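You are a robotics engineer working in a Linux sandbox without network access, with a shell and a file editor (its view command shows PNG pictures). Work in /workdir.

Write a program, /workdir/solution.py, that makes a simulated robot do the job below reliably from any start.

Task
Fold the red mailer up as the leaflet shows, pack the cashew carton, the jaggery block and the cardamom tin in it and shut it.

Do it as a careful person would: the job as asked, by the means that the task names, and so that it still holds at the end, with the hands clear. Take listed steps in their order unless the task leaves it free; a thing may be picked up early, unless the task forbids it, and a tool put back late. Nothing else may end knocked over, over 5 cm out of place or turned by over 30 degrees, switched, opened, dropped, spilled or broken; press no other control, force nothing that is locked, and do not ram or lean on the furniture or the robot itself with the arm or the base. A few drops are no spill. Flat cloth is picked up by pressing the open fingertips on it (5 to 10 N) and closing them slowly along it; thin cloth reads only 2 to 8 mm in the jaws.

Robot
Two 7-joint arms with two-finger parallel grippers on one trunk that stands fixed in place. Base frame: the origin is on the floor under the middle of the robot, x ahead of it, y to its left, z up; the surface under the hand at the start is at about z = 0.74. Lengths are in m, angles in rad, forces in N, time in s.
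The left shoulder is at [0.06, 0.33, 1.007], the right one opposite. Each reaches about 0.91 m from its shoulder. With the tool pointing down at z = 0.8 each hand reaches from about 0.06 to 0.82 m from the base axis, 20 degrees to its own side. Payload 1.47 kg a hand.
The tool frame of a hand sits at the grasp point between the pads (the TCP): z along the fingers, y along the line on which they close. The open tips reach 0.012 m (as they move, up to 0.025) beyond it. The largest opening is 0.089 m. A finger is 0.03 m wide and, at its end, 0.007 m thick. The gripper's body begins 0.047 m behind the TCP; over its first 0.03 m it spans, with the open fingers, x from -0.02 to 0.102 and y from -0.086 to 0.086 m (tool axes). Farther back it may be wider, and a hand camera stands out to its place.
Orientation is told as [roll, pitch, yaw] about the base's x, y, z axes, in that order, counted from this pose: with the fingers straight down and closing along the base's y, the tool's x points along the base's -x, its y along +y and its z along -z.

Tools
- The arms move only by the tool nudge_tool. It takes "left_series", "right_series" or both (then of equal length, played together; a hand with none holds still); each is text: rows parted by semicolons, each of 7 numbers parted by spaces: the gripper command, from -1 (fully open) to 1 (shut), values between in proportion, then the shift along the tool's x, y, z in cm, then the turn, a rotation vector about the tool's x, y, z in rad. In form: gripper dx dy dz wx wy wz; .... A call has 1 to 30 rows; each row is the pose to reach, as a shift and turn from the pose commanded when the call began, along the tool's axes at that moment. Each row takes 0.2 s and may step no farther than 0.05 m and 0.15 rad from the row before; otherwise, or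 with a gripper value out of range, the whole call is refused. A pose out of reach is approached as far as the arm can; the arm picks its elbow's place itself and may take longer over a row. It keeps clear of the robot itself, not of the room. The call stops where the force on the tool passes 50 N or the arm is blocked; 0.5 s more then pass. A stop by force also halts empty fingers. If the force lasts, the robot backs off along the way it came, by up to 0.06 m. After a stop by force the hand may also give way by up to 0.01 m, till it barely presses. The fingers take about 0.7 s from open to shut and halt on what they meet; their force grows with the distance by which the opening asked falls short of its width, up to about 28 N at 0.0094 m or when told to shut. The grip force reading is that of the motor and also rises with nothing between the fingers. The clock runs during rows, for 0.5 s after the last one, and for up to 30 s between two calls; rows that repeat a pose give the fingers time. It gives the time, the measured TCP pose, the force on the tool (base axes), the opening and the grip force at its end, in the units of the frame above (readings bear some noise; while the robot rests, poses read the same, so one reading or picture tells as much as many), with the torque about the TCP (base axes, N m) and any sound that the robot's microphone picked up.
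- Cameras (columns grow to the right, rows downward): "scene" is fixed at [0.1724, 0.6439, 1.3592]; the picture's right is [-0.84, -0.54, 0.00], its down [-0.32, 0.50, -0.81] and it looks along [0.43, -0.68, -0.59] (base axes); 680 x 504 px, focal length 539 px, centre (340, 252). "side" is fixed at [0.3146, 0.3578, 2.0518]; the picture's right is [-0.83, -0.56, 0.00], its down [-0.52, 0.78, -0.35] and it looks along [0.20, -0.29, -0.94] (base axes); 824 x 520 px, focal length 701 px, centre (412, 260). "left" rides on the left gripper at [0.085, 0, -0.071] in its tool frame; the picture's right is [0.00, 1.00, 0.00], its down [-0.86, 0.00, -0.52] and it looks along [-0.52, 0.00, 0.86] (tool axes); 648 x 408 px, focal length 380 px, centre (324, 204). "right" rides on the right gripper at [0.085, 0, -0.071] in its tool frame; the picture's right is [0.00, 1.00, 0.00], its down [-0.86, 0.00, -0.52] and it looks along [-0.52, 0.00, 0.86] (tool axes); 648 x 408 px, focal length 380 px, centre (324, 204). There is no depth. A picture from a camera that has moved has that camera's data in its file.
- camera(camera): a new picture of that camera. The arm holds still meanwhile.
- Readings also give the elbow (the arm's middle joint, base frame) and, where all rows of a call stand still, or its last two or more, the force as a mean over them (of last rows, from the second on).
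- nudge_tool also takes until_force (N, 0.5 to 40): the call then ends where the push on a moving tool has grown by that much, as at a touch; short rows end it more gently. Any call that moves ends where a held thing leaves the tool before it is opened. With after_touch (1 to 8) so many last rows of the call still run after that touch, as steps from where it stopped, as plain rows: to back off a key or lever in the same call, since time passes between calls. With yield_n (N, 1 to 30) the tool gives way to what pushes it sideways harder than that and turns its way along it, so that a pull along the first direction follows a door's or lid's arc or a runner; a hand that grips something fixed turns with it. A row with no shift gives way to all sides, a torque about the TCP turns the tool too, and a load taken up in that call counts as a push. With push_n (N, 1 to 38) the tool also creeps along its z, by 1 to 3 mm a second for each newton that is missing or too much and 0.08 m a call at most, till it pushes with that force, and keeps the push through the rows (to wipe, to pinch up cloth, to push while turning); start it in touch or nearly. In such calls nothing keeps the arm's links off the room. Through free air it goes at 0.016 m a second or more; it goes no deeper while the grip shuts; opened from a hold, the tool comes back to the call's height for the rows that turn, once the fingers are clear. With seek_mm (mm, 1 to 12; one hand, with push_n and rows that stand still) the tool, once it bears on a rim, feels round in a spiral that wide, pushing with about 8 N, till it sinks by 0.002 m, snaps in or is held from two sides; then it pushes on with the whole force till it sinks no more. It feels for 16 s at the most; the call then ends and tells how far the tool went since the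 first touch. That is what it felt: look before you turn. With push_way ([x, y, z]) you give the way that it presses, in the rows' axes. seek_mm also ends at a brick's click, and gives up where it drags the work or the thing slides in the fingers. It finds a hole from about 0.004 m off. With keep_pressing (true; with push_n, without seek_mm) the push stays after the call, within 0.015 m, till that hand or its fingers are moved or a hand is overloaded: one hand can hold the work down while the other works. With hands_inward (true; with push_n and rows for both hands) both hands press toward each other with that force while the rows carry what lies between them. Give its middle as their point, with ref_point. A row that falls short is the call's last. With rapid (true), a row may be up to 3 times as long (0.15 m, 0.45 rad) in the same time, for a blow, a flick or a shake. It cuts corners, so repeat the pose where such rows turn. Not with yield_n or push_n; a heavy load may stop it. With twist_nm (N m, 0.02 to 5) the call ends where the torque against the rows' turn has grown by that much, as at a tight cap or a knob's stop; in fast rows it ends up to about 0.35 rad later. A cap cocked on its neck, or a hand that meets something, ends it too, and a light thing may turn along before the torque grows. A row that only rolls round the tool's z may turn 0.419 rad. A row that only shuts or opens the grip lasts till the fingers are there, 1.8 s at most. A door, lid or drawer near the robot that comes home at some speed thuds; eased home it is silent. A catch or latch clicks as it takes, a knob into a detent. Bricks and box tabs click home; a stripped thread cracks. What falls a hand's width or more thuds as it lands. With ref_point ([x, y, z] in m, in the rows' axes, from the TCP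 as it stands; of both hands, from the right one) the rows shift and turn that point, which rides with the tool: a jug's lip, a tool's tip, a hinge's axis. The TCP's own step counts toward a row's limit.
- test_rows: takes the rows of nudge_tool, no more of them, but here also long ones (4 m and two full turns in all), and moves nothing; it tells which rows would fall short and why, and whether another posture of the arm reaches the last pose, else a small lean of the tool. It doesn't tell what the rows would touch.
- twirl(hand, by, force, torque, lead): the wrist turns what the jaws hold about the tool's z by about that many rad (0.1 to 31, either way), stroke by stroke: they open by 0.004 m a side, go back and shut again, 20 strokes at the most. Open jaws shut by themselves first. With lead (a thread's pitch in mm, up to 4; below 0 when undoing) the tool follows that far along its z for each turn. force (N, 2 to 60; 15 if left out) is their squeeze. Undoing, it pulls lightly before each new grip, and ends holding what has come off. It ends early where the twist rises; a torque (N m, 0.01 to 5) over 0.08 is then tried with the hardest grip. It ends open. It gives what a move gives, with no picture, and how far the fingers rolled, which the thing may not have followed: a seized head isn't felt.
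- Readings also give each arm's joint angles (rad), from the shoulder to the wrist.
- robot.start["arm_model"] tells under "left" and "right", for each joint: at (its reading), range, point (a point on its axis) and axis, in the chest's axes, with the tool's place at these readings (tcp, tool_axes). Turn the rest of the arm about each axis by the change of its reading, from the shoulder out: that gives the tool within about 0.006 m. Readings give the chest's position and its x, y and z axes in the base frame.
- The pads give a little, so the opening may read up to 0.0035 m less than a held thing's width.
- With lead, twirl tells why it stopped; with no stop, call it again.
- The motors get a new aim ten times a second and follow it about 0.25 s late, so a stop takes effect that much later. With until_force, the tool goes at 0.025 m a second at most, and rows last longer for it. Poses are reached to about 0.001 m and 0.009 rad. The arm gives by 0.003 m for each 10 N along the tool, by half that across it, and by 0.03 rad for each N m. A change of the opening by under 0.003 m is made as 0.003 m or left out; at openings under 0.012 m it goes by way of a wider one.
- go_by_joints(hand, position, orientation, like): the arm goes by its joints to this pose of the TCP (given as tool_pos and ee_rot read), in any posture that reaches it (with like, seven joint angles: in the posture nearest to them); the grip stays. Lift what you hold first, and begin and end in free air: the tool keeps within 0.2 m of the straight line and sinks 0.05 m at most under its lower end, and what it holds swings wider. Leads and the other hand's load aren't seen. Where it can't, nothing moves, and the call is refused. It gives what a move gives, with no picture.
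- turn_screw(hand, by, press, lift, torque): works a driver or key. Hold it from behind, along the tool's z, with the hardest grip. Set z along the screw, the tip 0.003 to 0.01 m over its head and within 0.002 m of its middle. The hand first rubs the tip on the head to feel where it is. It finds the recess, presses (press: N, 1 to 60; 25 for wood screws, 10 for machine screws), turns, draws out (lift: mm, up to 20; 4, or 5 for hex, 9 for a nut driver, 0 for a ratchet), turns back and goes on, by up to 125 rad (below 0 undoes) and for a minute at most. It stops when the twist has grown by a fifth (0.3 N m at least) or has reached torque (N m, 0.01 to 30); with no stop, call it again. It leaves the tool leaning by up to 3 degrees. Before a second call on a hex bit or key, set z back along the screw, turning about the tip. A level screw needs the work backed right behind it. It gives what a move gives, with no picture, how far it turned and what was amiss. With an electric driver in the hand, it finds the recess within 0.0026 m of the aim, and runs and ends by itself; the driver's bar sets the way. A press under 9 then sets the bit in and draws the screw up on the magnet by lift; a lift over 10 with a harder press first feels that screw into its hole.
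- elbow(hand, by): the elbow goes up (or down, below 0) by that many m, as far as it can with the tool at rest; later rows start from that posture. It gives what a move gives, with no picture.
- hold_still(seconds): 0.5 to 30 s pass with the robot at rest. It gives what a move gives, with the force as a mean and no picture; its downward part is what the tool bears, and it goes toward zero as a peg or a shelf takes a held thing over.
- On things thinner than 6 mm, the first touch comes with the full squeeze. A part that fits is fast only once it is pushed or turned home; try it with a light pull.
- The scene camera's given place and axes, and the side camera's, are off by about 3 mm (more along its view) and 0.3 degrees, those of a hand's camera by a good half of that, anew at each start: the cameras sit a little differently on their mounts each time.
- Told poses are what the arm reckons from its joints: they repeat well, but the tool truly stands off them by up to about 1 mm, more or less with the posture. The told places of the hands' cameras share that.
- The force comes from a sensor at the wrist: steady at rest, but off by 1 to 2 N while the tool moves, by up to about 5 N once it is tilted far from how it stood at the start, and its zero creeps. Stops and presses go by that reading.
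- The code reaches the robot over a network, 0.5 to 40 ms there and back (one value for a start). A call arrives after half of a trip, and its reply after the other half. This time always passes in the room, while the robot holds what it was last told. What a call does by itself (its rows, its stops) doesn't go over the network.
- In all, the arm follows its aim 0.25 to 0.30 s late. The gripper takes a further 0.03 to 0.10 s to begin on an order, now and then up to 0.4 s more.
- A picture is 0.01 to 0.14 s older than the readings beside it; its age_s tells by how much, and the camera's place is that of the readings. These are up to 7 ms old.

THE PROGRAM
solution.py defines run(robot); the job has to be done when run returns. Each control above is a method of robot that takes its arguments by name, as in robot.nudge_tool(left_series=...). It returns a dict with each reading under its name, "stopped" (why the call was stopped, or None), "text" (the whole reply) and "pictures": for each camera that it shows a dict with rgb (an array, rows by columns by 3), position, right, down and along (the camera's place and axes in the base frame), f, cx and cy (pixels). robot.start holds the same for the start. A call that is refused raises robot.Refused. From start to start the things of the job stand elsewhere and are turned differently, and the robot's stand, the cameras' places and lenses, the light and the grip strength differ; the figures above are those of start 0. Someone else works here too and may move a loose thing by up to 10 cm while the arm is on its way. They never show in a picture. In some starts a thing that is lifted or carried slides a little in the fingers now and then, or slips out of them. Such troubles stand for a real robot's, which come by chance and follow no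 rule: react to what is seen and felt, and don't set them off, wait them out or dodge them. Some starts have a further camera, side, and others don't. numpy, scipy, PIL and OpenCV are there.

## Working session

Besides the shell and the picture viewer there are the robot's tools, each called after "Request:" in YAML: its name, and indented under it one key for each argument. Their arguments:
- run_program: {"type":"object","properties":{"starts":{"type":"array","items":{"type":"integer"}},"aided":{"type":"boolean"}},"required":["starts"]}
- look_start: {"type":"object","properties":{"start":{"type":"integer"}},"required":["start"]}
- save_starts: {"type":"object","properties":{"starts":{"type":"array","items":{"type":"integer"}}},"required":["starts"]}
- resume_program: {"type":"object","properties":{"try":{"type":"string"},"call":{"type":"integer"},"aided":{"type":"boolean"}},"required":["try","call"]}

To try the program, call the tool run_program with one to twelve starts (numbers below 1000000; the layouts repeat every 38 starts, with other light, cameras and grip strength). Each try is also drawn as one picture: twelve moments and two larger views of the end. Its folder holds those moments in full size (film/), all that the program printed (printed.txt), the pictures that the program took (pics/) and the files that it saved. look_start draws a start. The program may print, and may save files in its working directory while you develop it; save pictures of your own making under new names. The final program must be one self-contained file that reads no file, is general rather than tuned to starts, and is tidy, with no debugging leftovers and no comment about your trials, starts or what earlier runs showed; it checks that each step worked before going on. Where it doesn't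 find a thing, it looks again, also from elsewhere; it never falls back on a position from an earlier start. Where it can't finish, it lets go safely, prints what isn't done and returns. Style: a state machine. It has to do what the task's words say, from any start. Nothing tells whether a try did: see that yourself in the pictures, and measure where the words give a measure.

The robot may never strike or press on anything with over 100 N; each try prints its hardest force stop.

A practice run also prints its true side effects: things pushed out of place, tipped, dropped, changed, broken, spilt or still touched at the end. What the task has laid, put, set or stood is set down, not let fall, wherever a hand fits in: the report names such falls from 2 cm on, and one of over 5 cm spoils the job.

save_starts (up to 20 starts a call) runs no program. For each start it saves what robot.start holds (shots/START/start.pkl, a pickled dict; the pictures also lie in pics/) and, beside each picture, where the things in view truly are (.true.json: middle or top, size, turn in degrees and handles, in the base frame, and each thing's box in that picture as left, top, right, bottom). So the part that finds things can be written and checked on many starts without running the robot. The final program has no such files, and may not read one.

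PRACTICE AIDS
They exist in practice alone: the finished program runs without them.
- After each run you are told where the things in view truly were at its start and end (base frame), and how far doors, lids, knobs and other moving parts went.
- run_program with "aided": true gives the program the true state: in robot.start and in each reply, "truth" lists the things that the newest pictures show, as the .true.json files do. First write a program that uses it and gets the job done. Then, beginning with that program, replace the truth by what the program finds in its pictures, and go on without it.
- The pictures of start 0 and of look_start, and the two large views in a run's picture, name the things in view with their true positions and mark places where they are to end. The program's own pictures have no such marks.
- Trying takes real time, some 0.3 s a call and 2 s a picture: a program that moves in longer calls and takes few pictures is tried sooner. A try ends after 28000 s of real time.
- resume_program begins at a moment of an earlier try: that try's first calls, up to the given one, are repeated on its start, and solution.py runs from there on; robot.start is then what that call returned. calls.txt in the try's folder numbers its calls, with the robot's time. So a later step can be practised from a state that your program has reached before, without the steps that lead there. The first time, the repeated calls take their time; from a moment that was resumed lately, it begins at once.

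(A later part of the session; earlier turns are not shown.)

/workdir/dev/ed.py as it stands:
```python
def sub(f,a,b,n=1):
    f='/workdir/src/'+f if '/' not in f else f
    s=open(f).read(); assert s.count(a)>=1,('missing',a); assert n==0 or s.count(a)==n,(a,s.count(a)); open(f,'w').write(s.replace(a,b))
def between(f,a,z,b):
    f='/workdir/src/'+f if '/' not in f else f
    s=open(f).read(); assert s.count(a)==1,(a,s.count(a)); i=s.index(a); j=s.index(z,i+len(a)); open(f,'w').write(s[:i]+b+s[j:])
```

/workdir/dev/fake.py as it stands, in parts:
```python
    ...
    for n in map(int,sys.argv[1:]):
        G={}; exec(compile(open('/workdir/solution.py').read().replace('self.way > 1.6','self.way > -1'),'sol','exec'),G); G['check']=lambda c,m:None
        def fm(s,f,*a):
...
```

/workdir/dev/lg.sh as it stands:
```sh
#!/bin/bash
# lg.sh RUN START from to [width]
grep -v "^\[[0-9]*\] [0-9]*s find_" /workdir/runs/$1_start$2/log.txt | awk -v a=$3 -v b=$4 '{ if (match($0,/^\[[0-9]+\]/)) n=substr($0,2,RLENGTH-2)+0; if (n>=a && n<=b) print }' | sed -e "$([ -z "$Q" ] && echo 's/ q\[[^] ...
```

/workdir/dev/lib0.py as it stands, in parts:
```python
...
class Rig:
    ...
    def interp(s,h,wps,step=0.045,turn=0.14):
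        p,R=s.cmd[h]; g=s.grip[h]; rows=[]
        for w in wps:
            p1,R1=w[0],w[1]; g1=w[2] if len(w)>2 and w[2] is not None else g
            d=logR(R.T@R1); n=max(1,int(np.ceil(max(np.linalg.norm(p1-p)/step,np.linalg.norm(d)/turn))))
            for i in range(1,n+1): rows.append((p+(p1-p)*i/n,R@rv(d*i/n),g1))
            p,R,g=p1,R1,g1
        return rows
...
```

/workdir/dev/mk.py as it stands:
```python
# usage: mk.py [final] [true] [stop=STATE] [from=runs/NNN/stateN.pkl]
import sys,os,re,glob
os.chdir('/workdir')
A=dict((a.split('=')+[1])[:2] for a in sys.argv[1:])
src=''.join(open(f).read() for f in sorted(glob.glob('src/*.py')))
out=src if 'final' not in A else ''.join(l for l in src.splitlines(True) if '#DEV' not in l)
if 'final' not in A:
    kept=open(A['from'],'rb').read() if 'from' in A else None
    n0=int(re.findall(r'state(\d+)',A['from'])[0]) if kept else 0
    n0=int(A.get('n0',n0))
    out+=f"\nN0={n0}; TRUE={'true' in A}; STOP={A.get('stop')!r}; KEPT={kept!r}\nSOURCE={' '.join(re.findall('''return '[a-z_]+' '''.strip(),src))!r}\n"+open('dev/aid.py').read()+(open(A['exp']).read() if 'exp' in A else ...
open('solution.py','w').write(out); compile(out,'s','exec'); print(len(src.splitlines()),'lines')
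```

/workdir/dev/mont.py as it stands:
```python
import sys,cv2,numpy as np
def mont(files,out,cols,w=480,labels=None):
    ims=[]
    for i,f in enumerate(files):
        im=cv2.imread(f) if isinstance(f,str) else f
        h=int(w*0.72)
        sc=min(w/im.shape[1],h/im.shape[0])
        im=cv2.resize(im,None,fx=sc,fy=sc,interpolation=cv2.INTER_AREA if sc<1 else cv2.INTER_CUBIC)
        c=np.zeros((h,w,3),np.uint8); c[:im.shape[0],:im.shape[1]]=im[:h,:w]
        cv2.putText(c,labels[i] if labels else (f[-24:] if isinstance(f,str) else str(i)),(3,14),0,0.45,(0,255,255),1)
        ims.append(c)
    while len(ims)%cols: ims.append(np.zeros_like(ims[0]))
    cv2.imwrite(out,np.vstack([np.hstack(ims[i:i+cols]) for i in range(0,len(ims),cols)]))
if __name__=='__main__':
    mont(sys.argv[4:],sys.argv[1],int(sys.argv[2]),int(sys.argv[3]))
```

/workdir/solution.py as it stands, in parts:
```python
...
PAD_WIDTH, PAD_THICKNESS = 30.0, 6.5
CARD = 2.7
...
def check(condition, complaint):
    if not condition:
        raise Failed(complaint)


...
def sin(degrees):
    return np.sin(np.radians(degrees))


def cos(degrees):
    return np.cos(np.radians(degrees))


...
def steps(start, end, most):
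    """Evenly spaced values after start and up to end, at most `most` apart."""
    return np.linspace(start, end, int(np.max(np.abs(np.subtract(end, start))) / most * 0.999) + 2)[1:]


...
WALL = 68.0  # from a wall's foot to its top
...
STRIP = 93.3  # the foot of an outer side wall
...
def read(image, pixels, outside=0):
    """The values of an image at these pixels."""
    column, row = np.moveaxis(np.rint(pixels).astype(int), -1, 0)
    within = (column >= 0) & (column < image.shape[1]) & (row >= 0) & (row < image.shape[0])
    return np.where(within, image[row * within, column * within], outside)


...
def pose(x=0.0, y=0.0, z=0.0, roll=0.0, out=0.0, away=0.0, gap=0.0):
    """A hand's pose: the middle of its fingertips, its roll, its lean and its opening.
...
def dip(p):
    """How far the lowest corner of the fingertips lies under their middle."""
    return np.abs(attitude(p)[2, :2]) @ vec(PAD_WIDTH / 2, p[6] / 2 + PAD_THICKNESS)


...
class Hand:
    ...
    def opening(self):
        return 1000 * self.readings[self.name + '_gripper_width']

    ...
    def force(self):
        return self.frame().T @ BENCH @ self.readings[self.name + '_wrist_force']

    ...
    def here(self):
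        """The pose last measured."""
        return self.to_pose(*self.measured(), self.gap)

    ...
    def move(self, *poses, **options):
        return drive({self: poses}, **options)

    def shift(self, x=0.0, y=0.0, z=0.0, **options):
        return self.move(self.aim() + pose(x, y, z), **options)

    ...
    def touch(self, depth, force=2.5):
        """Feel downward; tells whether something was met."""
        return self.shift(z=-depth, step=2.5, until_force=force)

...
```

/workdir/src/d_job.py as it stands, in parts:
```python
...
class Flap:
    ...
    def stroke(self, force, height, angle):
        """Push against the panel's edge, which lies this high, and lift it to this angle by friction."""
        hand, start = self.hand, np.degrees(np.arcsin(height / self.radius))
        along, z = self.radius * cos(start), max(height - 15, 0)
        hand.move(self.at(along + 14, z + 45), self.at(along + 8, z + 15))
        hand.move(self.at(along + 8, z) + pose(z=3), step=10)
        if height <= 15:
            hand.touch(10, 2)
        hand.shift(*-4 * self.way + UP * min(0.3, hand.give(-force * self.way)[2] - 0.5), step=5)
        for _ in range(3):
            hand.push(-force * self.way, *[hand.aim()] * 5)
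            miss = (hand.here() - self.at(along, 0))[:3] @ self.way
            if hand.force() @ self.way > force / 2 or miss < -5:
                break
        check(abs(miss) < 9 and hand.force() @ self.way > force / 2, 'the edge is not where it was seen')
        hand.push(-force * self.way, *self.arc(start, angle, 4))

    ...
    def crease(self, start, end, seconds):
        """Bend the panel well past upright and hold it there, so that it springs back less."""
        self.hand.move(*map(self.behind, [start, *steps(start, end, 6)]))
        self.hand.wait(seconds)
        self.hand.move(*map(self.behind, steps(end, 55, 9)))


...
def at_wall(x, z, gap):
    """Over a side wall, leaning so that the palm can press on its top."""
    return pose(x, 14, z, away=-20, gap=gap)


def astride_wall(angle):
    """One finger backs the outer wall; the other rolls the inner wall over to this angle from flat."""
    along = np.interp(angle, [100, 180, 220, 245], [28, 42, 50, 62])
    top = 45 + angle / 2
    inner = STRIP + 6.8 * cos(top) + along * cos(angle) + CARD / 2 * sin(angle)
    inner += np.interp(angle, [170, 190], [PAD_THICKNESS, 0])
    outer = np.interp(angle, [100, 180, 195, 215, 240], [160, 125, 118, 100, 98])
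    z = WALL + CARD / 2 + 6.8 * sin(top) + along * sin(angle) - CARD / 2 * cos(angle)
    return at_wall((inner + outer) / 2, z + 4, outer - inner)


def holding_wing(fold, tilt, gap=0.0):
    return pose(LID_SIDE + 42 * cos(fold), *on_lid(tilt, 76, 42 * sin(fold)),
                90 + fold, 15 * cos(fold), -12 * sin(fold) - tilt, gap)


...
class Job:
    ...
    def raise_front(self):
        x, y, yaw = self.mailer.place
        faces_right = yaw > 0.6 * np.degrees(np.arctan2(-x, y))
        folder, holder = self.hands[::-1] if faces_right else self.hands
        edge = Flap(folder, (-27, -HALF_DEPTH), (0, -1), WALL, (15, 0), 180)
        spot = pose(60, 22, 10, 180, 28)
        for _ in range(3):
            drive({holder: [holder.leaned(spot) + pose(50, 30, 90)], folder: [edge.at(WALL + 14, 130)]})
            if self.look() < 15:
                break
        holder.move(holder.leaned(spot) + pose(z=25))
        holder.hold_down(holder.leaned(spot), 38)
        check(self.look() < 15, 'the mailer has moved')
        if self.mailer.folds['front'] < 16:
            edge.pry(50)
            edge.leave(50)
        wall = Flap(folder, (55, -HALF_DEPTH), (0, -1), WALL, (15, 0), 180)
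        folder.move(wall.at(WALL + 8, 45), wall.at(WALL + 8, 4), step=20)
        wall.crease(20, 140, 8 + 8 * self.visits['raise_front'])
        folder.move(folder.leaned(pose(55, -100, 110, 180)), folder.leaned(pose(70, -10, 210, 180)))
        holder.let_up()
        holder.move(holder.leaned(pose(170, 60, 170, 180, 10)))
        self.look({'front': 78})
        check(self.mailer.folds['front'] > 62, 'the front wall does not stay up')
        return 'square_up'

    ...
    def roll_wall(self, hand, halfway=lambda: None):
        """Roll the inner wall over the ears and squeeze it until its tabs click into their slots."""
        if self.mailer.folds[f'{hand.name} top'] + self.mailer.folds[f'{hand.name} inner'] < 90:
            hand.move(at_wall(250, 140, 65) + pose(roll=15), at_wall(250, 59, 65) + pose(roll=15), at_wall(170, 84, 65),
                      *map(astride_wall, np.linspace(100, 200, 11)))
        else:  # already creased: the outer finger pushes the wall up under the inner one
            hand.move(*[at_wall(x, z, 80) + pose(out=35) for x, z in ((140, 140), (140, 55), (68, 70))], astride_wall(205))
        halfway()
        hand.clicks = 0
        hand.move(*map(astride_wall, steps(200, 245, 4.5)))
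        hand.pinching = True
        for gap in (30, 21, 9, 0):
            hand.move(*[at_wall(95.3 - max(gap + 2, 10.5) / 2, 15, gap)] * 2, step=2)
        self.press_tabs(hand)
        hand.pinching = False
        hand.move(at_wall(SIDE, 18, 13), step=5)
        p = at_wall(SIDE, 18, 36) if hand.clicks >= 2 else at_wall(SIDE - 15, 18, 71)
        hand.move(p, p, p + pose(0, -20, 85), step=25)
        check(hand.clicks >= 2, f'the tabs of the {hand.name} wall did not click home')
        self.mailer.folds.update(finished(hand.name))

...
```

```bash
cd /workdir && for d in runs/054_* runs/060_* runs/065_*; do echo -n "$(basename $d) "; grep -m1 "raise_strip<raise_right_wall" $d/log.txt | sed -e 's/.*raise_right_wall//' -e 's/ q\[[^]]*\]//' -e 's/ m\[[^]]*\]//' | tr '\n' ' '; grep -m1 " rO3[0-9]" $d/log.txt | grep -o "rO[0-9]*\|rI[0-9]*" | tr '\n' ' '; grep -m1 "roll_wall<close_right_wall" $d/log.txt | grep -o "rO=[0-9]*" | tr '\n' ' ';  grep -m1 " lO3[0-9]" $d/log.txt | grep -o "lI[0-9]*" | tr '\n' ' '; grep -m1 "roll_wall<close_left_wall" $d/log.txt | grep -o "lO=[0-9]*" | tr '\n' ' '; echo; done; python3 dev/mont.py /tmp/m.png 2 560 runs/065_start321/film/0[23]_*.png runs/065_start280/film/08_432s.png runs/065_start280/film/11_639s.png
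```

```text
054_start1  r[162.1 -1.9 48.8][90 0 0] F[1.7 -0.2 0.7] w0.0 rO=13 rI=100 rO=90 lI45 lO=90 
054_start15  r[162.2 -1. 49.6][90 0 0] F[2. -0.2 0.2] w0.0 rO=10 rI=99 rO39 rI45 rO=90 lI45 lO=90 
054_start19  r[161.8 -1.7 49.6][90 0 0] F[1.4 -0. 0.] w0.0 rO=10 rI=101 rO37 rI42 rO=90 lI42 lO=90 
054_start2  r[162.3 -0.2 49.8][90 0 0] F[2. 0.5 1.1] w0.0 rO=10 rI=100 rO38 rI45 rO=90 lI44 lO=90 
054_start20  r[163. -1. 48.9][90 0 0] F[1.9 0.2 0.] w0.0 rO=9 rI=99 rO36 rI44 rO=90 lI44 lO=90 
054_start30  r[162.1 -0.6 49.][90 0 0] F[2.1 0.4 0.1] w0.0 rO=11 rI=99 rO=90 lI44 lO=90 
060_start13  r[163. -0.4 49.5][90 0 0] F[1.6 -0.5 0.7] w0.0 rO=8 rI=100 rO=90 lI44 lO=90 
060_start16  r[163.2 -0.9 49.1][90 0 0] F[2.1 0.1 -0.1] w0.0 rO=10 rI=98 rO39 rI44 rO=88 lI44 lO=90 
060_start24  r[154. 0.1 60.1][90 1 -1] F[-4.8 -1.3 12.7] w0.0 rT=0 rI=117 rO36 rI50 rO=87 lI41 lO=90 
060_start3  r[162.1 -1.1 49.5][90 0 0] F[2.1 -0.5 0.2] w0.0 rO=12 rI=99 rO39 rI44 rO=90 lI45 lO=90 
060_start32  r[162.7 -1.1 49.5][90 0 0] F[2.5 -0. 0.1] w0.0 rO=14 rI=99 rO=90 lI45 lO=90 
060_start34  r[162.6 -1.1 49.2][90 0 0] F[2.5 -0.3 0.2] w0.0 rO=10 rI=99 rO38 rI45 rO=90 lI42 lO=90 
060_start4  r[161.7 -0.1 49.9][90 0 0] F[1.4 -0.2 0.6] w0.0 rO=10 rI=98 rO37 rI45 rO=90 lI44 lO=90 
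060_start7  r[162.3 -0. 48.9][90 0 0] F[2.4 -0.8 0.3] w0.0 rO=12 rI=99 rO=90 lI42 lO=90 
065_start122  r[162.8 -0.7 48.3][90 0 0] F[2. 1. 0.8] w0.0 rO=12 rI=99 rO=90 lI45 lO=90 
065_start162  r[162.2 -0.5 50.5][90 0 0] F[1.9 -0.6 0.6] w0.0 rI=98 rO=11 rO38 rI44 rO=90 lI45 lO=90 
065_start201  r[162.6 -0.3 49.6][90 0 0] F[2.8 -0.5 0.6] w0.0 rO=10 rI=99 rO38 rI43 rO=90 lI43 lO=90 
065_start240  r[163.4 -0.8 49.9][90 0 0] F[2. 0.7 0.5] w0.0 rO=12 rI=99 rO=90 lI42 lO=90 
065_start280  r[154. 0.9 60.5][89 1 -1] F[-5.9 -2.9 15.4] w0.0 rT=-0 rI=116 rO36 rI50 rO=76 
065_start321 
065_start360  r[162.5 -0.5 50.][90 0 0] F[2.6 0.9 1.] w0.0 rI=97 rO=13 rO36 rI48 rO=90 lI42 lO=90 
065_start401  r[163. -0.9 50.][90 0 0] F[2.6 -0.1 0.4] w0.0 rI=98 rO=8 rO=90 lI43 lO=90 
065_start43  r[153.9 0.2 59.8][89 1 -1] F[-6.7 -3.5 15.5] w0.0 rT=-0 rI=117 rO35 rI49 rO=87 lI44 lO=90 
065_start440  r[155.8 2.3 60.5][90 1 -1] F[-3.7 1.2 13.] w0.0 rT=0 rI=114 rO36 rI48 rO=87 lI47 lO=90 
065_start82  r[163. -0.5 49.9][90 0 0] F[2.3 -0.3 0.2] w0.0 rO=11 rI=96 rO38 rI46 rO=90 lI41 lO=90 
```

View /tmp/m.png

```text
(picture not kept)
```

```bash
cd /workdir && dev/lg.sh 065 280 228 262 200 | grep -v "views<views"; dev/lg.sh 065 240 150 154 200
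```

```text
[228] 483s press<press_tabs r[92.2 9.4 16.3][0 0 -15] F[9.6 1.5 43.5] w74.0 m[-2 0 0]
[229] 487s press<press_tabs r[92.5 12.9 18.6][0 0 -19] F[5. 3.2 14.1] w73.5 m[-2 0 -1]
[230] 488s roll_wall<close_right_wall r[90.7 12.2 22.4][1 0 -19] F[1.1 2.2 0.8] w72.0 m[-2 -1 -1] rI=111
[231] 490s roll_wall<close_right_wall r[73.5 -6.5 101.9][0 0 -20] F[0.2 -0.4 1.2] w70.7 m[0 -3 -2] tilt1 rI=70 rO=57 L=-10
## close_right_wall: the tabs of the right wall did not click home
[232] 492s release<let_go r[73.8 -22. 144.4][0 0 -20] F[-0.4 -0.2 0.8] w88.7 m[0 -3 -1] tilt1
[233] 492s let_go r[73.5 -21.5 150.1][0 0 -20] F[-0.1 0.1 0.8] w88.7 m[0 -3 -1] tilt1 F=91
[234] 494s let_go r[225.5 -39.9 150.8][0 0 -20] F[-0. -0.1 0.7] w88.7 m[0 -3 -1] tilt1 rO=46
[235] 495s let_up<let_go l[89. 2.3 69.7][270 0 -1] F[0.4 0.2 0.3] w25.5 m[0 -3 -1] F=81 B=75 lbe=83 rO=43 L=-2
[236] 496s release<let_go l[89.5 2.1 114.6][270 0 -1] F[0.6 0.3 0.7] w45.5 m[0 -3 -1]
[237] 497s let_go l[88.6 1.8 150.6][270 0 -1] F[0.6 0.1 0.1] w45.5 m[0 -3 -1]
[238] 499s let_go l[225.3 -40. 151.1][270 0 -1] F[0.4 0.5 0.5] w45.5 m[0 -3 -2] rbe=85
[239] 501s rearrange<take_stock l[181.5 -127.4 269.5][179 0 0] F[0.5 0.1 0.5] w45.5 m[0 -3 -1]
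[240] 504s rearrange<take_stock r[398.3 -137.2 269.9][181 0 0] F[-0. -0.1 0.6] w88.7 m[0 -3 -1]
[241] 508s take_stock l[130.2 -18.3 290.][269 0 0] F[0.4 0.1 0.4] w0.0 r[129.8 -21.6 289.3][271 0 0] F[-0.2 0.1 0.6] w0.0 m[0 -3 -2]
  look241 s438 at[-111 507 -1] d[ 0.1 -4.2 -1.5] F83 B75 L-3 rO41 rT12/2 rI61/69 rfe86 rbe82 e[-0.1 -1.5 0. ]
## >> close_right_wall [245] 508s
[246] 516s park<close_right_wall r[225.3 -38.9 150.][269 0 0] F[-0.2 -0.2 0.9] w0.0 m[0 1 0]
[247] 520s park<close_right_wall r[224.9 -39.5 149.9][123 0 0] F[-0.4 -0.2 0.7] w37.2 m[0 1 0]
[248] 524s park<close_right_wall r[225.2 -39.1 149.5][15 0 0] F[-0.5 -0.3 0.9] w65.3 m[0 1 0]
[249] 526s close_right_wall l[90.1 0.1 94.4][270 0 0] F[0.3 0.2 0.6] w72.0 m[0 1 0]
[250] 527s close_right_wall l[90.4 -0.4 77.6][270 0 0] F[0.4 0.4 0.] w72.0 m[0 1 0]
[251] 528s touch<close_right_wall l[90.6 0.3 69.1][270 0 0] F[0.5 0.4 0.9] w72.0 TOUCH m[0 1 0]
[252] 529s draw<close_right_wall l[90.6 0.2 69.1][270 0 0] F[0.4 0.3 0.6] w72.0 m[0 1 0]
[253] 531s push<draw l[90.2 0.9 67.][270 0 0] F[1. 0.2 6.4] w72.7 m[0 1 0] F=85
[254] 533s draw<close_right_wall l[90.2 0.4 63.9][270 0 0] F[0.8 -2.7 9.8] w47.3 m[0 1 0] F=92 B=82
[255] 534s push<draw l[90.2 0.2 64.1][270 0 0] F[0.3 -0.7 5.6] w46.7 m[0 1 0]
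[256] 539s roll_wall<close_right_wall r[80.9 16.2 70.6][0 -1 -21] F[5.4 -4.2 14.5] w72.5 m[0 1 0] rT=7 rI=110 rO=51 rbe=88
[257] 551s draw<roll_wall l[90.4 2. 58.5][270 0 0] F[0.9 0.8 7.5] w26.0 m[-1 1 0] B=87 rbe=86
[258] 553s push<draw l[90.4 2.4 58.2][270 0 0] F[1.1 1. 8.2] w26.0 m[-1 1 0]
[259] 555s roll_wall<close_right_wall r[78.8 21.4 67.9][0 -4 -21] F[-0.2 -1.1 2.8] w54.8 !!stopped in row 8 (right hand): the force on the tool passed its limit at 56 N (the readings are from after th
## close_right_wall: stopped in row 8 (right hand): the force on the tool passed its limit at 56 N (the readings are from after the stop); the commanded pose is now the measured one
[260] 556s release<let_go r[77.7 5.7 106.6][1 -3 -21] F[-0.2 -0.2 1.] w74.7 m[-13 3 1] F=90 rT=2 rI=69 rO=44
[261] 557s let_go r[77. 5.6 150.9][1 -3 -21] F[-0.5 -0.1 0.8] w74.7 m[-13 3 1]
[262] 558s let_go r[225.1 -38.9 150.4][1 -2 -21] F[-0.4 -0. 0.9] w74.7 m[-13 3 1]
[150] 317s stroke<pry r[253.5 0. 0.5][90 0 0] F[-0.3 0.3 0.] w0.0 m[1 0 0]
[151] 318s push<stroke r[249.5 0.4 0.2][90 -1 0] F[12.5 -2.6 4.2] w0.0 m[1 0 0]
[152] 322s push<stroke r[225.1 0.4 53.4][90 0 0] F[7.5 -2.4 6.6] w0.0 rT=12 rI=39
[153] 324s raise_strip<raise_right_wall r[163.4 -0.8 49.9][90 0 0] F[2. 0.7 0.5] w0.0 rO=12 rI=99
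[154] 325s raise_strip<raise_right_wall r[241.3 -1.1 84.][90 0 0] F[0.5 0.9 0.5] w0.0 rO=1 rT=1 rI=47
```

```bash
cd /workdir && cp -r src /tmp/src_065 && cat > /tmp/e.py <<'E'
import sys; sys.path.insert(0,'dev')
from ed import *
s=open('src/d_job.py').read()
a=s.index("def astride_wall(angle):"); z=s.index("def holding_wing(")
s=s[:a]+'''def astride_wall(angle):
    """One finger backs the outer wall; the other rolls the inner wall over to this angle from flat."""
    along, top = np.interp(angle, [200, 220, 245], [41, 50, 62]), 45 + angle / 2
    inner = STRIP + 6.8 * cos(top) + along * cos(angle) + CARD / 2 * sin(angle)
    outer = np.interp(angle, [200, 215, 240], [106, 100, 98])
    z = WALL + CARD / 2 + 6.8 * sin(top) + along * sin(angle) - CARD / 2 * cos(angle)
    return at_wall((inner + outer) / 2, z + 4, outer - inner)


'''+s[z:]
a=s.index("        if self.mailer.folds[f'{hand.name} top'] + self.mailer.folds[f'{hand.name} inner'] < 90:"); z=s.index("        hand.pinching = True\n        for gap in (30, 21")
s=s[:a]+'''        scoop = ((225, 140, 15), (225, 55, 15), (150, 55, 0), (125, 66, 0), (85, 76, 0))
        hand.move(*[at_wall(x, z, 60) + pose(roll=roll, out=42) for x, z, roll in scoop], astride_wall(200), step=25)
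        check(hand.force()[2] < 8, 'the fingers did not get astride the wall')
        halfway()
        hand.clicks = 0
        hand.move(*map(astride_wall, steps(200, 245, 4.5)))
        check(hand.opening() < 55, 'the inner wall is caught between the fingers')
'''+s[z:]
s=s.replace("""        if height <= 15:
            hand.touch(10, 2)
""","""        if height <= 15 and not hand.touch(10, 2):  # beyond the table's edge
            hand.shift(z=0.8 - hand.here()[2] + dip(hand.here()))
""")
s=s.replace("wall.crease(20, 140, 8 + 8 * self.visits['raise_front'])","wall.crease(20, 140, 8 + 6 * self.visits['raise_front'])")
open('src/d_job.py','w').write(s)
E
python3 /tmp/e.py && python3 dev/mk.py from=runs/065_start280/state170.pkl stop=slide_over && cat > dev/split.py <<'E'
s=open('/workdir/solution.py').read()
a="""        hand.move(*[at_wall(x, z, 60) + pose(roll=roll, out=42) for x, z, roll in scoop], astride_wall(200), step=25)
"""
assert a in s
s=s.replace(a,"""        P=[at_wall(x, z, 60) + pose(roll=roll, out=42) for x, z, roll in scoop]+[astride_wall(200)]
        for p in [P[0],P[1],P[2],P[3],(2*P[3]+P[4])/3,(P[3]+2*P[4])/3,P[4],(2*P[4]+P[5])/3,(P[4]+2*P[5])/3,P[5]]: hand.move(p, step=25)
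""")
open('/workdir/solution.py','w').write(s)
E
python3 dev/split.py
```

```text
1532 lines
```

Request:
resume_program:
  try: "065_start280"
  call: 170
  aided: true

```text
start 280: the program ran to its end; ended at 411 s after 40 calls; force stops 0; side effects: none; picture: runs/066_start280/film.png
truly, at the start (base frame, m): red mailer middle [0.511, 0.086, 0.741], turned -98.0 degrees; cashew carton middle [0.608, -0.342, 0.758], turned -81.0 degrees; red mailer inside top [0.515, 0.085, 0.743], turned -98.0 degrees; jaggery block middle [0.515, -0.361, 0.758], turned -74.0 degrees; cardamom tin middle [0.701, -0.322, 0.758], turned -78.0 degrees; red mailer front wall middle [0.419, 0.099, 0.741], turned to 0.0 degrees (shut 90.0, open 0.0); red mailer left front ear middle [0.437, 0.214, 0.741], turned to -0.0 degrees (shut 90.0, open 0.0); red mailer right front ear middle [0.403, -0.016, 0.741], turned to -0.0 degrees (shut 90.0, open 0.0); red mailer left outer wall middle [0.53, 0.212, 0.741], turned to -0.0 degrees (shut 90.0, open 0.0); red mailer right outer wall middle [0.492, -0.04, 0.741], turned to -0.0 degrees (shut 90.0, open 0.0); red mailer back wall middle [0.603, 0.072, 0.741], turned to -0.0 degrees (shut 90.0, open 0.0); red mailer left wall top middle [0.535, 0.249, 0.741], turned to 0.0 degrees (shut 90.0, open 0.0); red mailer right wall top middle [0.487, -0.077, 0.741], turned to 0.0 degrees (shut 90.0, open 0.0); red mailer left back ear middle [0.619, 0.187, 0.741], turned to 0.0 degrees (shut 90.0, open 0.0); red mailer right back ear middle [0.585, -0.043, 0.741], turned to 0.0 degrees (shut 90.0, open 0.0); goods board middle [0.608, -0.342, 0.744], turned -78.0 degrees
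truly, at the end (base frame, m): red mailer middle [0.515, 0.112, 0.741], turned -92.0 degrees; cashew carton middle [0.608, -0.342, 0.758], turned -81.0 degrees; red mailer inside top [0.519, 0.112, 0.743], turned -92.0 degrees; jaggery block middle [0.515, -0.361, 0.758], turned -74.0 degrees; cardamom tin middle [0.701, -0.322, 0.758], turned -78.0 degrees; red mailer left lid wing middle [0.578, 0.217, 0.867], turned to -0.1 degrees (shut 90.0, open 0.0); red mailer left front ear middle [0.485, 0.205, 0.775], turned to 87.0 degrees (shut 90.0, open 0.0); red mailer left back ear middle [0.552, 0.204, 0.775], turned to 82.6 degrees (shut 90.0, open 0.0); red mailer tuck flap middle [0.571, 0.11, 0.955], turned to -0.6 degrees (shut 90.0, open 0.0); red mailer lid middle [0.574, 0.11, 0.867], turned to 3.0 degrees (shut 90.0, open 0.0); red mailer right lid wing middle [0.569, 0.003, 0.867], turned to -0.1 degrees (shut 90.0, open 0.0); red mailer left outer wall middle [0.52, 0.24, 0.742], turned to 0.1 degrees (shut 90.0, open 0.0); red mailer left wall top middle [0.522, 0.277, 0.742], turned to -0.0 degrees (shut 90.0, open 0.0); red mailer left inner wall middle [0.523, 0.314, 0.742], turned to -0.0 degrees (shut 90.0, open 0.0); red mailer right wall top middle [0.512, 0.022, 0.81], turned to 87.1 degrees (shut 90.0, open 0.0); red mailer front wall middle [0.455, 0.114, 0.775], turned to 87.7 degrees (shut 90.0, open 0.0)
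truly, parts that move: red mailer front wall turns from 90 (shut) to 0 (open) degrees: 0 at the start, 0 to 137.1 on the way, 87.7 at the end; red mailer left front ear turns from 90 (shut) to 0 (open) degrees: -0 at the start, -4.7 to 153.5 on the way, 87 at the end; red mailer right front ear turns from 90 (shut) to 0 (open) degrees: -0 at the start, -4.7 to 152.8 on the way, 89.5 at the end; red mailer left outer wall turns from 90 (shut) to 0 (open) degrees: -0 at the start, -0 to 0.1 on the way, 0.1 at the end; red mailer right outer wall turns from 90 (shut) to 0 (open) degrees: -0 at the start, -0 to 90.4 on the way, 89.6 at the end; red mailer back wall turns from 90 (shut) to 0 (open) degrees: -0 at the start, -0 to 89.2 on the way, 88.9 at the end; red mailer left wall top turns from 90 (shut) to 0 (open) degrees: 0 at the start, 0 to 0 on the way, -0 at the end; red mailer right wall top turns from 90 (shut) to 0 (open) degrees: 0 at the start, -2.7 to 88.2 on the way, 87.1 at the end
The mailer is folded, packed and shut.
end F=88 B=89 lfe=87 lbe=83 lO=0 lT=-0 lI=-0 rfe=90 rT=87 rI=92 rO=90 rbe=90 rW=-0 L=3 lW=-0 K=-1
```

```bash
cd /workdir && Q=1 dev/lg.sh 066 280 179 206 200 | sed 's/<close_right_wall//'
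```

```text
[179] 360s push<draw l[88.9 2.2 64.2][270 0 -1] F[0.2 -0.2 7.6] w46.7 q[-0.6 0.3 0.9 2.2 -0.3 0.7 2.1]
[180] 364s roll_wall r[225.2 13.6 140.5][15 42 -20] F[0.2 -0.3 0.4] w59.2 q[1.9 -0.6 -1.6 2.5 0.3 0.1 -3.]
[181] 365s roll_wall r[225.7 13.9 54.9][15 42 -20] F[0.1 -0.3 0.8] w59.2 q[2.1 -0.8 -2. 2.5 -0. -0.1 -3.]
[182] 366s roll_wall r[150.9 14.3 56.3][0 42 -20] F[1.6 0.9 2.4] w59.2 q[2.4 -0.8 -2.1 2.4 -0.1 -0.2 -3.] m[0 0 -1] rT=6 rI=83 rO=53
[183] 367s roll_wall r[125.6 14. 66.1][0 42 -20] F[1.2 -1.3 2.] w59.5 q[2.5 -0.8 -2.1 2.4 -0. -0.2 -3.] m[0 0 -1] rI=72 rO=74
[184] 369s roll_wall r[112.6 14.3 69.4][0 42 -20] F[0.7 -1.1 1.9] w59.2 q[2.6 -0.8 -2.1 2.4 -0. -0.2 -3.] m[0 0 -1] rO=79
[185] 370s roll_wall r[99.3 14. 71.7][0 42 -20] F[0.4 -0.7 1.6] w59.2 q[2.6 -0.7 -2.1 2.4 -0. -0.2 -2.9] m[0 0 -1] rO=82 rbe=88
[186] 370s roll_wall r[86.1 14.4 75.8][0 42 -20] F[0.7 -0.2 1.4] w59.2 q[2.7 -0.7 -2.1 2.4 0. -0.2 -2.9] m[0 0 -1]
[187] 372s roll_wall r[84.1 14. 72.9][0 28 -20] F[0.2 -0.3 1.8] w59.2 q[3.1 -0.5 -2.5 2.3 -0.5 -0.1 -2.3] m[0 0 -1] rI=88 rO=79
[188] 373s roll_wall r[80.9 14.1 67.6][0 14 -20] F[0.3 -0.5 1.6] w56.8 q[3.1 -0.5 -2.4 2.1 -1. 0.3 -1.8] m[0 0 -1] rI=101
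[189] 374s roll_wall r[76.9 13.1 65.7][0 0 -20] F[-0.7 -2.4 3.8] w56.8 q[3.1 -0.6 -2.2 1.9 -1.1 0.8 -1.7] m[0 0 -1] rT=9 rI=106 rbe=91
[190] 382s draw<roll_wall l[88.6 2.7 60.1][270 0 -1] F[1.1 -1.3 9.3] w25.3 q[-0.5 0.3 0.8 2.2 -0.4 0.7 2.1] m[0 0 -1] B=87 rI=109 rbe=88 L=-0
[191] 383s push<draw l[88.6 2.7 60.1][270 0 -1] F[1. -1.2 9.3] w25.3 q[-0.5 0.3 0.8 2.2 -0.4 0.7 2.1] m[0 0 -1]
[192] 386s roll_wall r[78.1 14.5 19.7][0 0 -20] F[-2.8 -0.6 3.2] w39.5 q[3. -0.9 -2.1 1.9 -1.4 0.9 -1.6] m[0 0 -1] rT=12 rI=139 rO=90
[193] 387s roll_wall r[78.2 14.1 18.6][0 0 -20] F[-4.4 0.8 7.] w32.5 q[3. -0.9 -2.1 1.9 -1.4 0.9 -1.6] m[0 0 -1] rT=19
[194] 389s roll_wall r[82.6 14.4 18.2][0 -1 -20] F[-3.7 -0.5 7.3] w24.0 q[3. -0.9 -2.1 1.9 -1.4 0.9 -1.5] m[0 0 -1] rT=33 rI=131
[195] 390s roll_wall r[89.5 14.3 17.3][0 0 -20] F[-5.1 0.4 4.5] w13.2 q[2.9 -0.9 -2.1 1.9 -1.4 0.9 -1.6] m[1 -1 0] rT=50 rI=125
[196] 392s roll_wall r[91.1 14.4 16.6][0 0 -20] F[-0.5 -1.6 6.9] w9.2 q[2.9 -0.9 -2.1 1.9 -1.4 0.9 -1.6] m[1 -1 0] rT=58 rI=121
[197] 394s press<press_tabs r[91.1 14.3 15.8][0 0 -20] F[-0.2 0.3 19.1] w9.2 q[2.9 -0.9 -2.1 1.9 -1.4 0.9 -1.6] m[1 -1 0] rT=61 rI=119
[198] 395s press<press_tabs r[91.3 13.9 13.9][0 0 -20] F[-1.4 1.7 23.3] w9.5 q[2.9 -0.9 -2.1 1.9 -1.4 0.9 -1.5] m[1 -1 0] rT=77 rI=103
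[199] 397s press<press_tabs r[91. 16.9 15.4][1 0 -23] F[-1.5 4.2 31.9] w9.5 q[2.9 -0.9 -2.1 2. -1.5 0.9 -1.5] !!heard: click, click m[1 -1 0] rT=88 rI=93
[200] 399s press<press_tabs r[90.4 13.4 12.1][0 0 -19] F[-2.4 2.7 19.9] w13.2 q[2.9 -0.9 -2. 1.9 -1.4 0.9 -1.6] m[1 -1 0]
[201] 403s wait<press_tabs m[1 -1 0]
[202] 405s roll_wall r[91.8 13.8 17.3][0 0 -20] F[-0.3 0. 0.7] w13.2 q[2.9 -0.9 -2. 2. -1.4 0.9 -1.5] m[1 -1 0]
[203] 407s roll_wall r[91.9 -5.7 102.7][0 0 -20] F[-0.1 -0.3 1.] w36.5 q[2.8 -0.7 -1.8 2. -1.2 1. -1.6] m[1 -1 0] F=88
[204] 408s close_right_wall r[159.9 -70.6 199.4][0 0 -8] F[-0.4 -0.2 0.6] w0.0 q[2.3 -0.7 -1.3 2.1 -0.9 1.2 -1.9] m[1 -1 0] L=-5
[205] 409s let_up l[89.7 2.9 73.3][270 0 -1] F[0.4 0.1 0.1] w25.5 q[-0.6 0.3 0.9 2.2 -0.3 0.8 2.1] m[-1 4 -3] L=2
[206] 411s close_right_wall l[125.5 -14.8 148.8][270 25 0] F[0.4 0. 0.2] w0.0 q[-0.8 -0. 0.8 2.3 0.6 1. 1.2] m[-1 4 -3]
```

```bash
cd /workdir && cat > /tmp/e.py <<'E'
s=open('src/d_job.py').read()
a=s.index("def astride_wall(angle):"); z=s.index("def holding_wing(")
s=s[:a]+'''def astride_wall(angle):
    """One finger backs the outer wall; the other rolls the inner wall over to this angle from flat."""
    along, top = np.interp(angle, [100, 180, 200, 220, 245], [28, 33, 40, 50, 62]), 45 + angle / 2
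    inner = STRIP + 6.8 * cos(top) + along * cos(angle) + CARD / 2 * sin(angle)
    inner += np.interp(angle, [160, 190], [PAD_THICKNESS, 0])
    outer = np.interp(angle, [100, 180, 195, 215, 240], [160, 125, 114, 100, 98])
    z = WALL + CARD / 2 + 6.8 * sin(top) + along * sin(angle) - CARD / 2 * cos(angle)
    return at_wall((inner + outer) / 2, z + 4, outer - inner)


'''+s[z:]
a=s.index("        scoop = ((225"); z=s.index("        check(hand.force()[2] < 8, 'the fingers did not get astride")
s=s[:a]+'''        if self.mailer.folds[f'{hand.name} top'] + self.mailer.folds[f'{hand.name} inner'] < 57:
            hand.move(at_wall(250, 140, 65) + pose(roll=15), at_wall(250, 59, 65) + pose(roll=15), at_wall(170, 84, 65),
                      *map(astride_wall, np.linspace(100, 200, 11)))
        else:  # the crease is too soft to draw the outer wall up, so the outer finger scoops it
            scoop = ((225, 140, 15), (225, 55, 15), (150, 55, 0), (125, 66, 0), (85, 76, 0))
            hand.move(*[at_wall(x, z, 60) + pose(0, -14, 0, roll, 40, 14) for x, z, roll in scoop], astride_wall(203), step=25)
'''+s[z:]
open('src/d_job.py','w').write(s)
E
python3 /tmp/e.py && python3 dev/mk.py from=runs/065_start280/state170.pkl stop=slide_over && cat > dev/split.py <<'E'
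s=open('/workdir/solution.py').read()
a="""hand.move(*[at_wall(x, z, 60) + pose(0, -14, 0, roll, 40, 14) for x, z, roll in scoop], astride_wall(203), step=25)
"""
assert a in s
s=s.replace(a,"""P=[at_wall(x, z, 60) + pose(0, -14, 0, roll, 40, 14) for x, z, roll in scoop]+[astride_wall(203)]
            for p in [P[0],P[1],P[2],P[3],(P[3]+P[4])/2,P[4],(P[4]+P[5])/2,P[5]]: hand.move(p, step=25)
""")
a=""",
                      *map(astride_wall, np.linspace(100, 200, 11)))
"""
assert a in s
s=s.replace(a,""", *map(astride_wall, np.linspace(100, 160, 7)))
            for a in (170,180,190,200): hand.move(astride_wall(a))
""")
open('/workdir/solution.py','w').write(s)
E
python3 dev/split.py
```

```text
1537 lines
```

Request:
resume_program:
  try: "065_start280"
  call: 170
  aided: true

```text
start 280: the program ran to its end; ended at 401 s after 34 calls; force stops 0; side effects: none; picture: runs/067_start280/film.png
truly, at the start (base frame, m): red mailer middle [0.511, 0.086, 0.741], turned -98.0 degrees; cashew carton middle [0.608, -0.342, 0.758], turned -81.0 degrees; red mailer inside top [0.515, 0.085, 0.743], turned -98.0 degrees; jaggery block middle [0.515, -0.361, 0.758], turned -74.0 degrees; cardamom tin middle [0.701, -0.322, 0.758], turned -78.0 degrees; red mailer front wall middle [0.419, 0.099, 0.741], turned to 0.0 degrees (shut 90.0, open 0.0); red mailer left front ear middle [0.437, 0.214, 0.741], turned to -0.0 degrees (shut 90.0, open 0.0); red mailer right front ear middle [0.403, -0.016, 0.741], turned to -0.0 degrees (shut 90.0, open 0.0); red mailer left outer wall middle [0.53, 0.212, 0.741], turned to -0.0 degrees (shut 90.0, open 0.0); red mailer right outer wall middle [0.492, -0.04, 0.741], turned to -0.0 degrees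 (shut 90.0, open 0.0); red mailer back wall middle [0.603, 0.072, 0.741], turned to -0.0 degrees (shut 90.0, open 0.0); red mailer left wall top middle [0.535, 0.249, 0.741], turned to 0.0 degrees (shut 90.0, open 0.0); red mailer right wall top middle [0.487, -0.077, 0.741], turned to 0.0 degrees (shut 90.0, open 0.0); red mailer left back ear middle [0.619, 0.187, 0.741], turned to 0.0 degrees (shut 90.0, open 0.0); red mailer right back ear middle [0.585, -0.043, 0.741], turned to 0.0 degrees (shut 90.0, open 0.0); goods board middle [0.608, -0.342, 0.744], turned -78.0 degrees
truly, at the end (base frame, m): red mailer middle [0.516, 0.114, 0.741], turned -92.0 degrees; cashew carton middle [0.608, -0.342, 0.758], turned -81.0 degrees; red mailer inside top [0.52, 0.114, 0.743], turned -92.0 degrees; jaggery block middle [0.515, -0.361, 0.758], turned -74.0 degrees; cardamom tin middle [0.701, -0.322, 0.758], turned -78.0 degrees; red mailer left lid wing middle [0.578, 0.219, 0.867], turned to 0.0 degrees (shut 90.0, open 0.0); red mailer left front ear middle [0.486, 0.206, 0.775], turned to 88.0 degrees (shut 90.0, open 0.0); red mailer left back ear middle [0.553, 0.205, 0.775], turned to 83.1 degrees (shut 90.0, open 0.0); red mailer tuck flap middle [0.569, 0.112, 0.954], turned to -0.5 degrees (shut 90.0, open 0.0); red mailer lid middle [0.573, 0.111, 0.867], turned to 3.7 degrees (shut 90.0, open 0.0); red mailer right lid wing middle [0.569, 0.004, 0.867], turned to -0.1 degrees (shut 90.0, open 0.0); red mailer left outer wall middle [0.521, 0.241, 0.742], turned to 0.0 degrees (shut 90.0, open 0.0); red mailer left wall top middle [0.523, 0.279, 0.742], turned to -0.0 degrees (shut 90.0, open 0.0); red mailer right wall top middle [0.512, 0.024, 0.81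], turned to 84.0 degrees (shut 90.0, open 0.0); red mailer left inner wall middle [0.525, 0.315, 0.742], turned to -0.0 degrees (shut 90.0, open 0.0); red mailer front wall middle [0.456, 0.116, 0.775], turned to 88.6 degrees (shut 90.0, open 0.0)
truly, parts that move: red mailer front wall turns from 90 (shut) to 0 (open) degrees: 0 at the start, 0 to 88.6 on the way, 88.6 at the end; red mailer left front ear turns from 90 (shut) to 0 (open) degrees: -0 at the start, -0 to 89.7 on the way, 88 at the end; red mailer right front ear turns from 90 (shut) to 0 (open) degrees: -0 at the start, -0 to 90 on the way, 89.5 at the end; red mailer left outer wall turns from 90 (shut) to 0 (open) degrees: -0 at the start, -0 to -0 on the way, 0 at the end; red mailer right outer wall turns from 90 (shut) to 0 (open) degrees: -0 at the start, -0 to 90.4 on the way, 89.6 at the end; red mailer back wall turns from 90 (shut) to 0 (open) degrees: -0 at the start, -0 to 89.4 on the way, 89 at the end; red mailer left wall top turns from 90 (shut) to 0 (open) degrees: 0 at the start, 0 to 0 on the way, -0 at the end; red mailer right wall top turns from 90 (shut) to 0 (open) degrees: 0 at the start, 0 to 85 on the way, 84 at the end
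The mailer is folded, packed and shut.
end F=89 B=89 lfe=88 lbe=83 lO=0 lT=-0 lI=-0 rfe=90 rT=84 rI=95 rO=90 rbe=90 rW=-0 L=4 lW=0 K=-0
```

```bash
cd /workdir && Q=1 dev/lg.sh 067 280 180 190 200 | sed 's/<close_right_wall//'; python3 dev/mk.py from=runs/065_start280/state245.pkl stop=slide_over && python3 dev/split.py
```

```text
[180] 364s roll_wall r[99.7 13.8 91.3][0 0 -20] F[0.2 -0.6 1.3] w68.0 q[0. 0.4 0.7 2. -0.9 0.7 -1.8] rT=6 rI=85 rO=77
[181] 364s roll_wall r[94.6 13.5 85.5][0 0 -20] F[0.3 -0.2 1.5] w68.0 q[0. 0.5 0.7 2. -0.9 0.7 -1.8] rI=90
[182] 365s roll_wall r[89.8 13. 79.8][0 0 -20] F[0.1 -0.5 1.9] w68.0 q[0. 0.5 0.7 2. -0.9 0.7 -1.8] rI=94 rO=81
[183] 366s roll_wall r[83.7 13.5 72.7][0 0 -20] F[-0. -0.2 1.8] w65.3 q[0.1 0.5 0.7 2. -0.9 0.7 -1.8] rI=99 rbe=88
[184] 367s roll_wall r[79.2 13.5 64.6][0 0 -20] F[-0. -1. 1.9] w61.2 q[0.1 0.5 0.7 2. -1. 0.7 -1.8] rT=9 rI=106
[185] 374s draw<roll_wall l[88.7 2.3 60.3][270 0 -1] F[0. -0.1 8.6] w25.3 q[-0.6 0.3 0.8 2.2 -0.4 0.7 2.1] F=83 B=86 L=2
[186] 375s push<draw l[88.7 2.5 60.2][270 0 -1] F[0. -0.8 9.5] w25.3 q[-0.6 0.3 0.8 2.2 -0.4 0.7 2.1]
[187] 378s roll_wall r[76.8 13.4 19.7][0 0 -20] F[-1.5 -0.7 3.1] w39.5 q[0.1 0.6 0.6 1.9 -1.1 0.6 -1.7] rI=139 rO=90
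[188] 379s roll_wall r[77.7 13.5 18.9][0 -1 -20] F[-1.6 -1.8 8.6] w33.5 q[0.2 0.6 0.6 1.9 -1.1 0.6 -1.7] rT=16
[189] 380s roll_wall r[82.3 13.6 18.4][0 -1 -20] F[-0.7 -2.7 8.2] w24.5 q[0.1 0.6 0.6 2. -1.1 0.6 -1.7] rT=33 rI=131
[190] 382s roll_wall r[88.2 13.8 17.2][0 -1 -20] F[-1.6 -2. 6.2] w12.5 q[0.1 0.6 0.6 2. -1.1 0.6 -1.7] rT=53 rI=123
1537 lines
```

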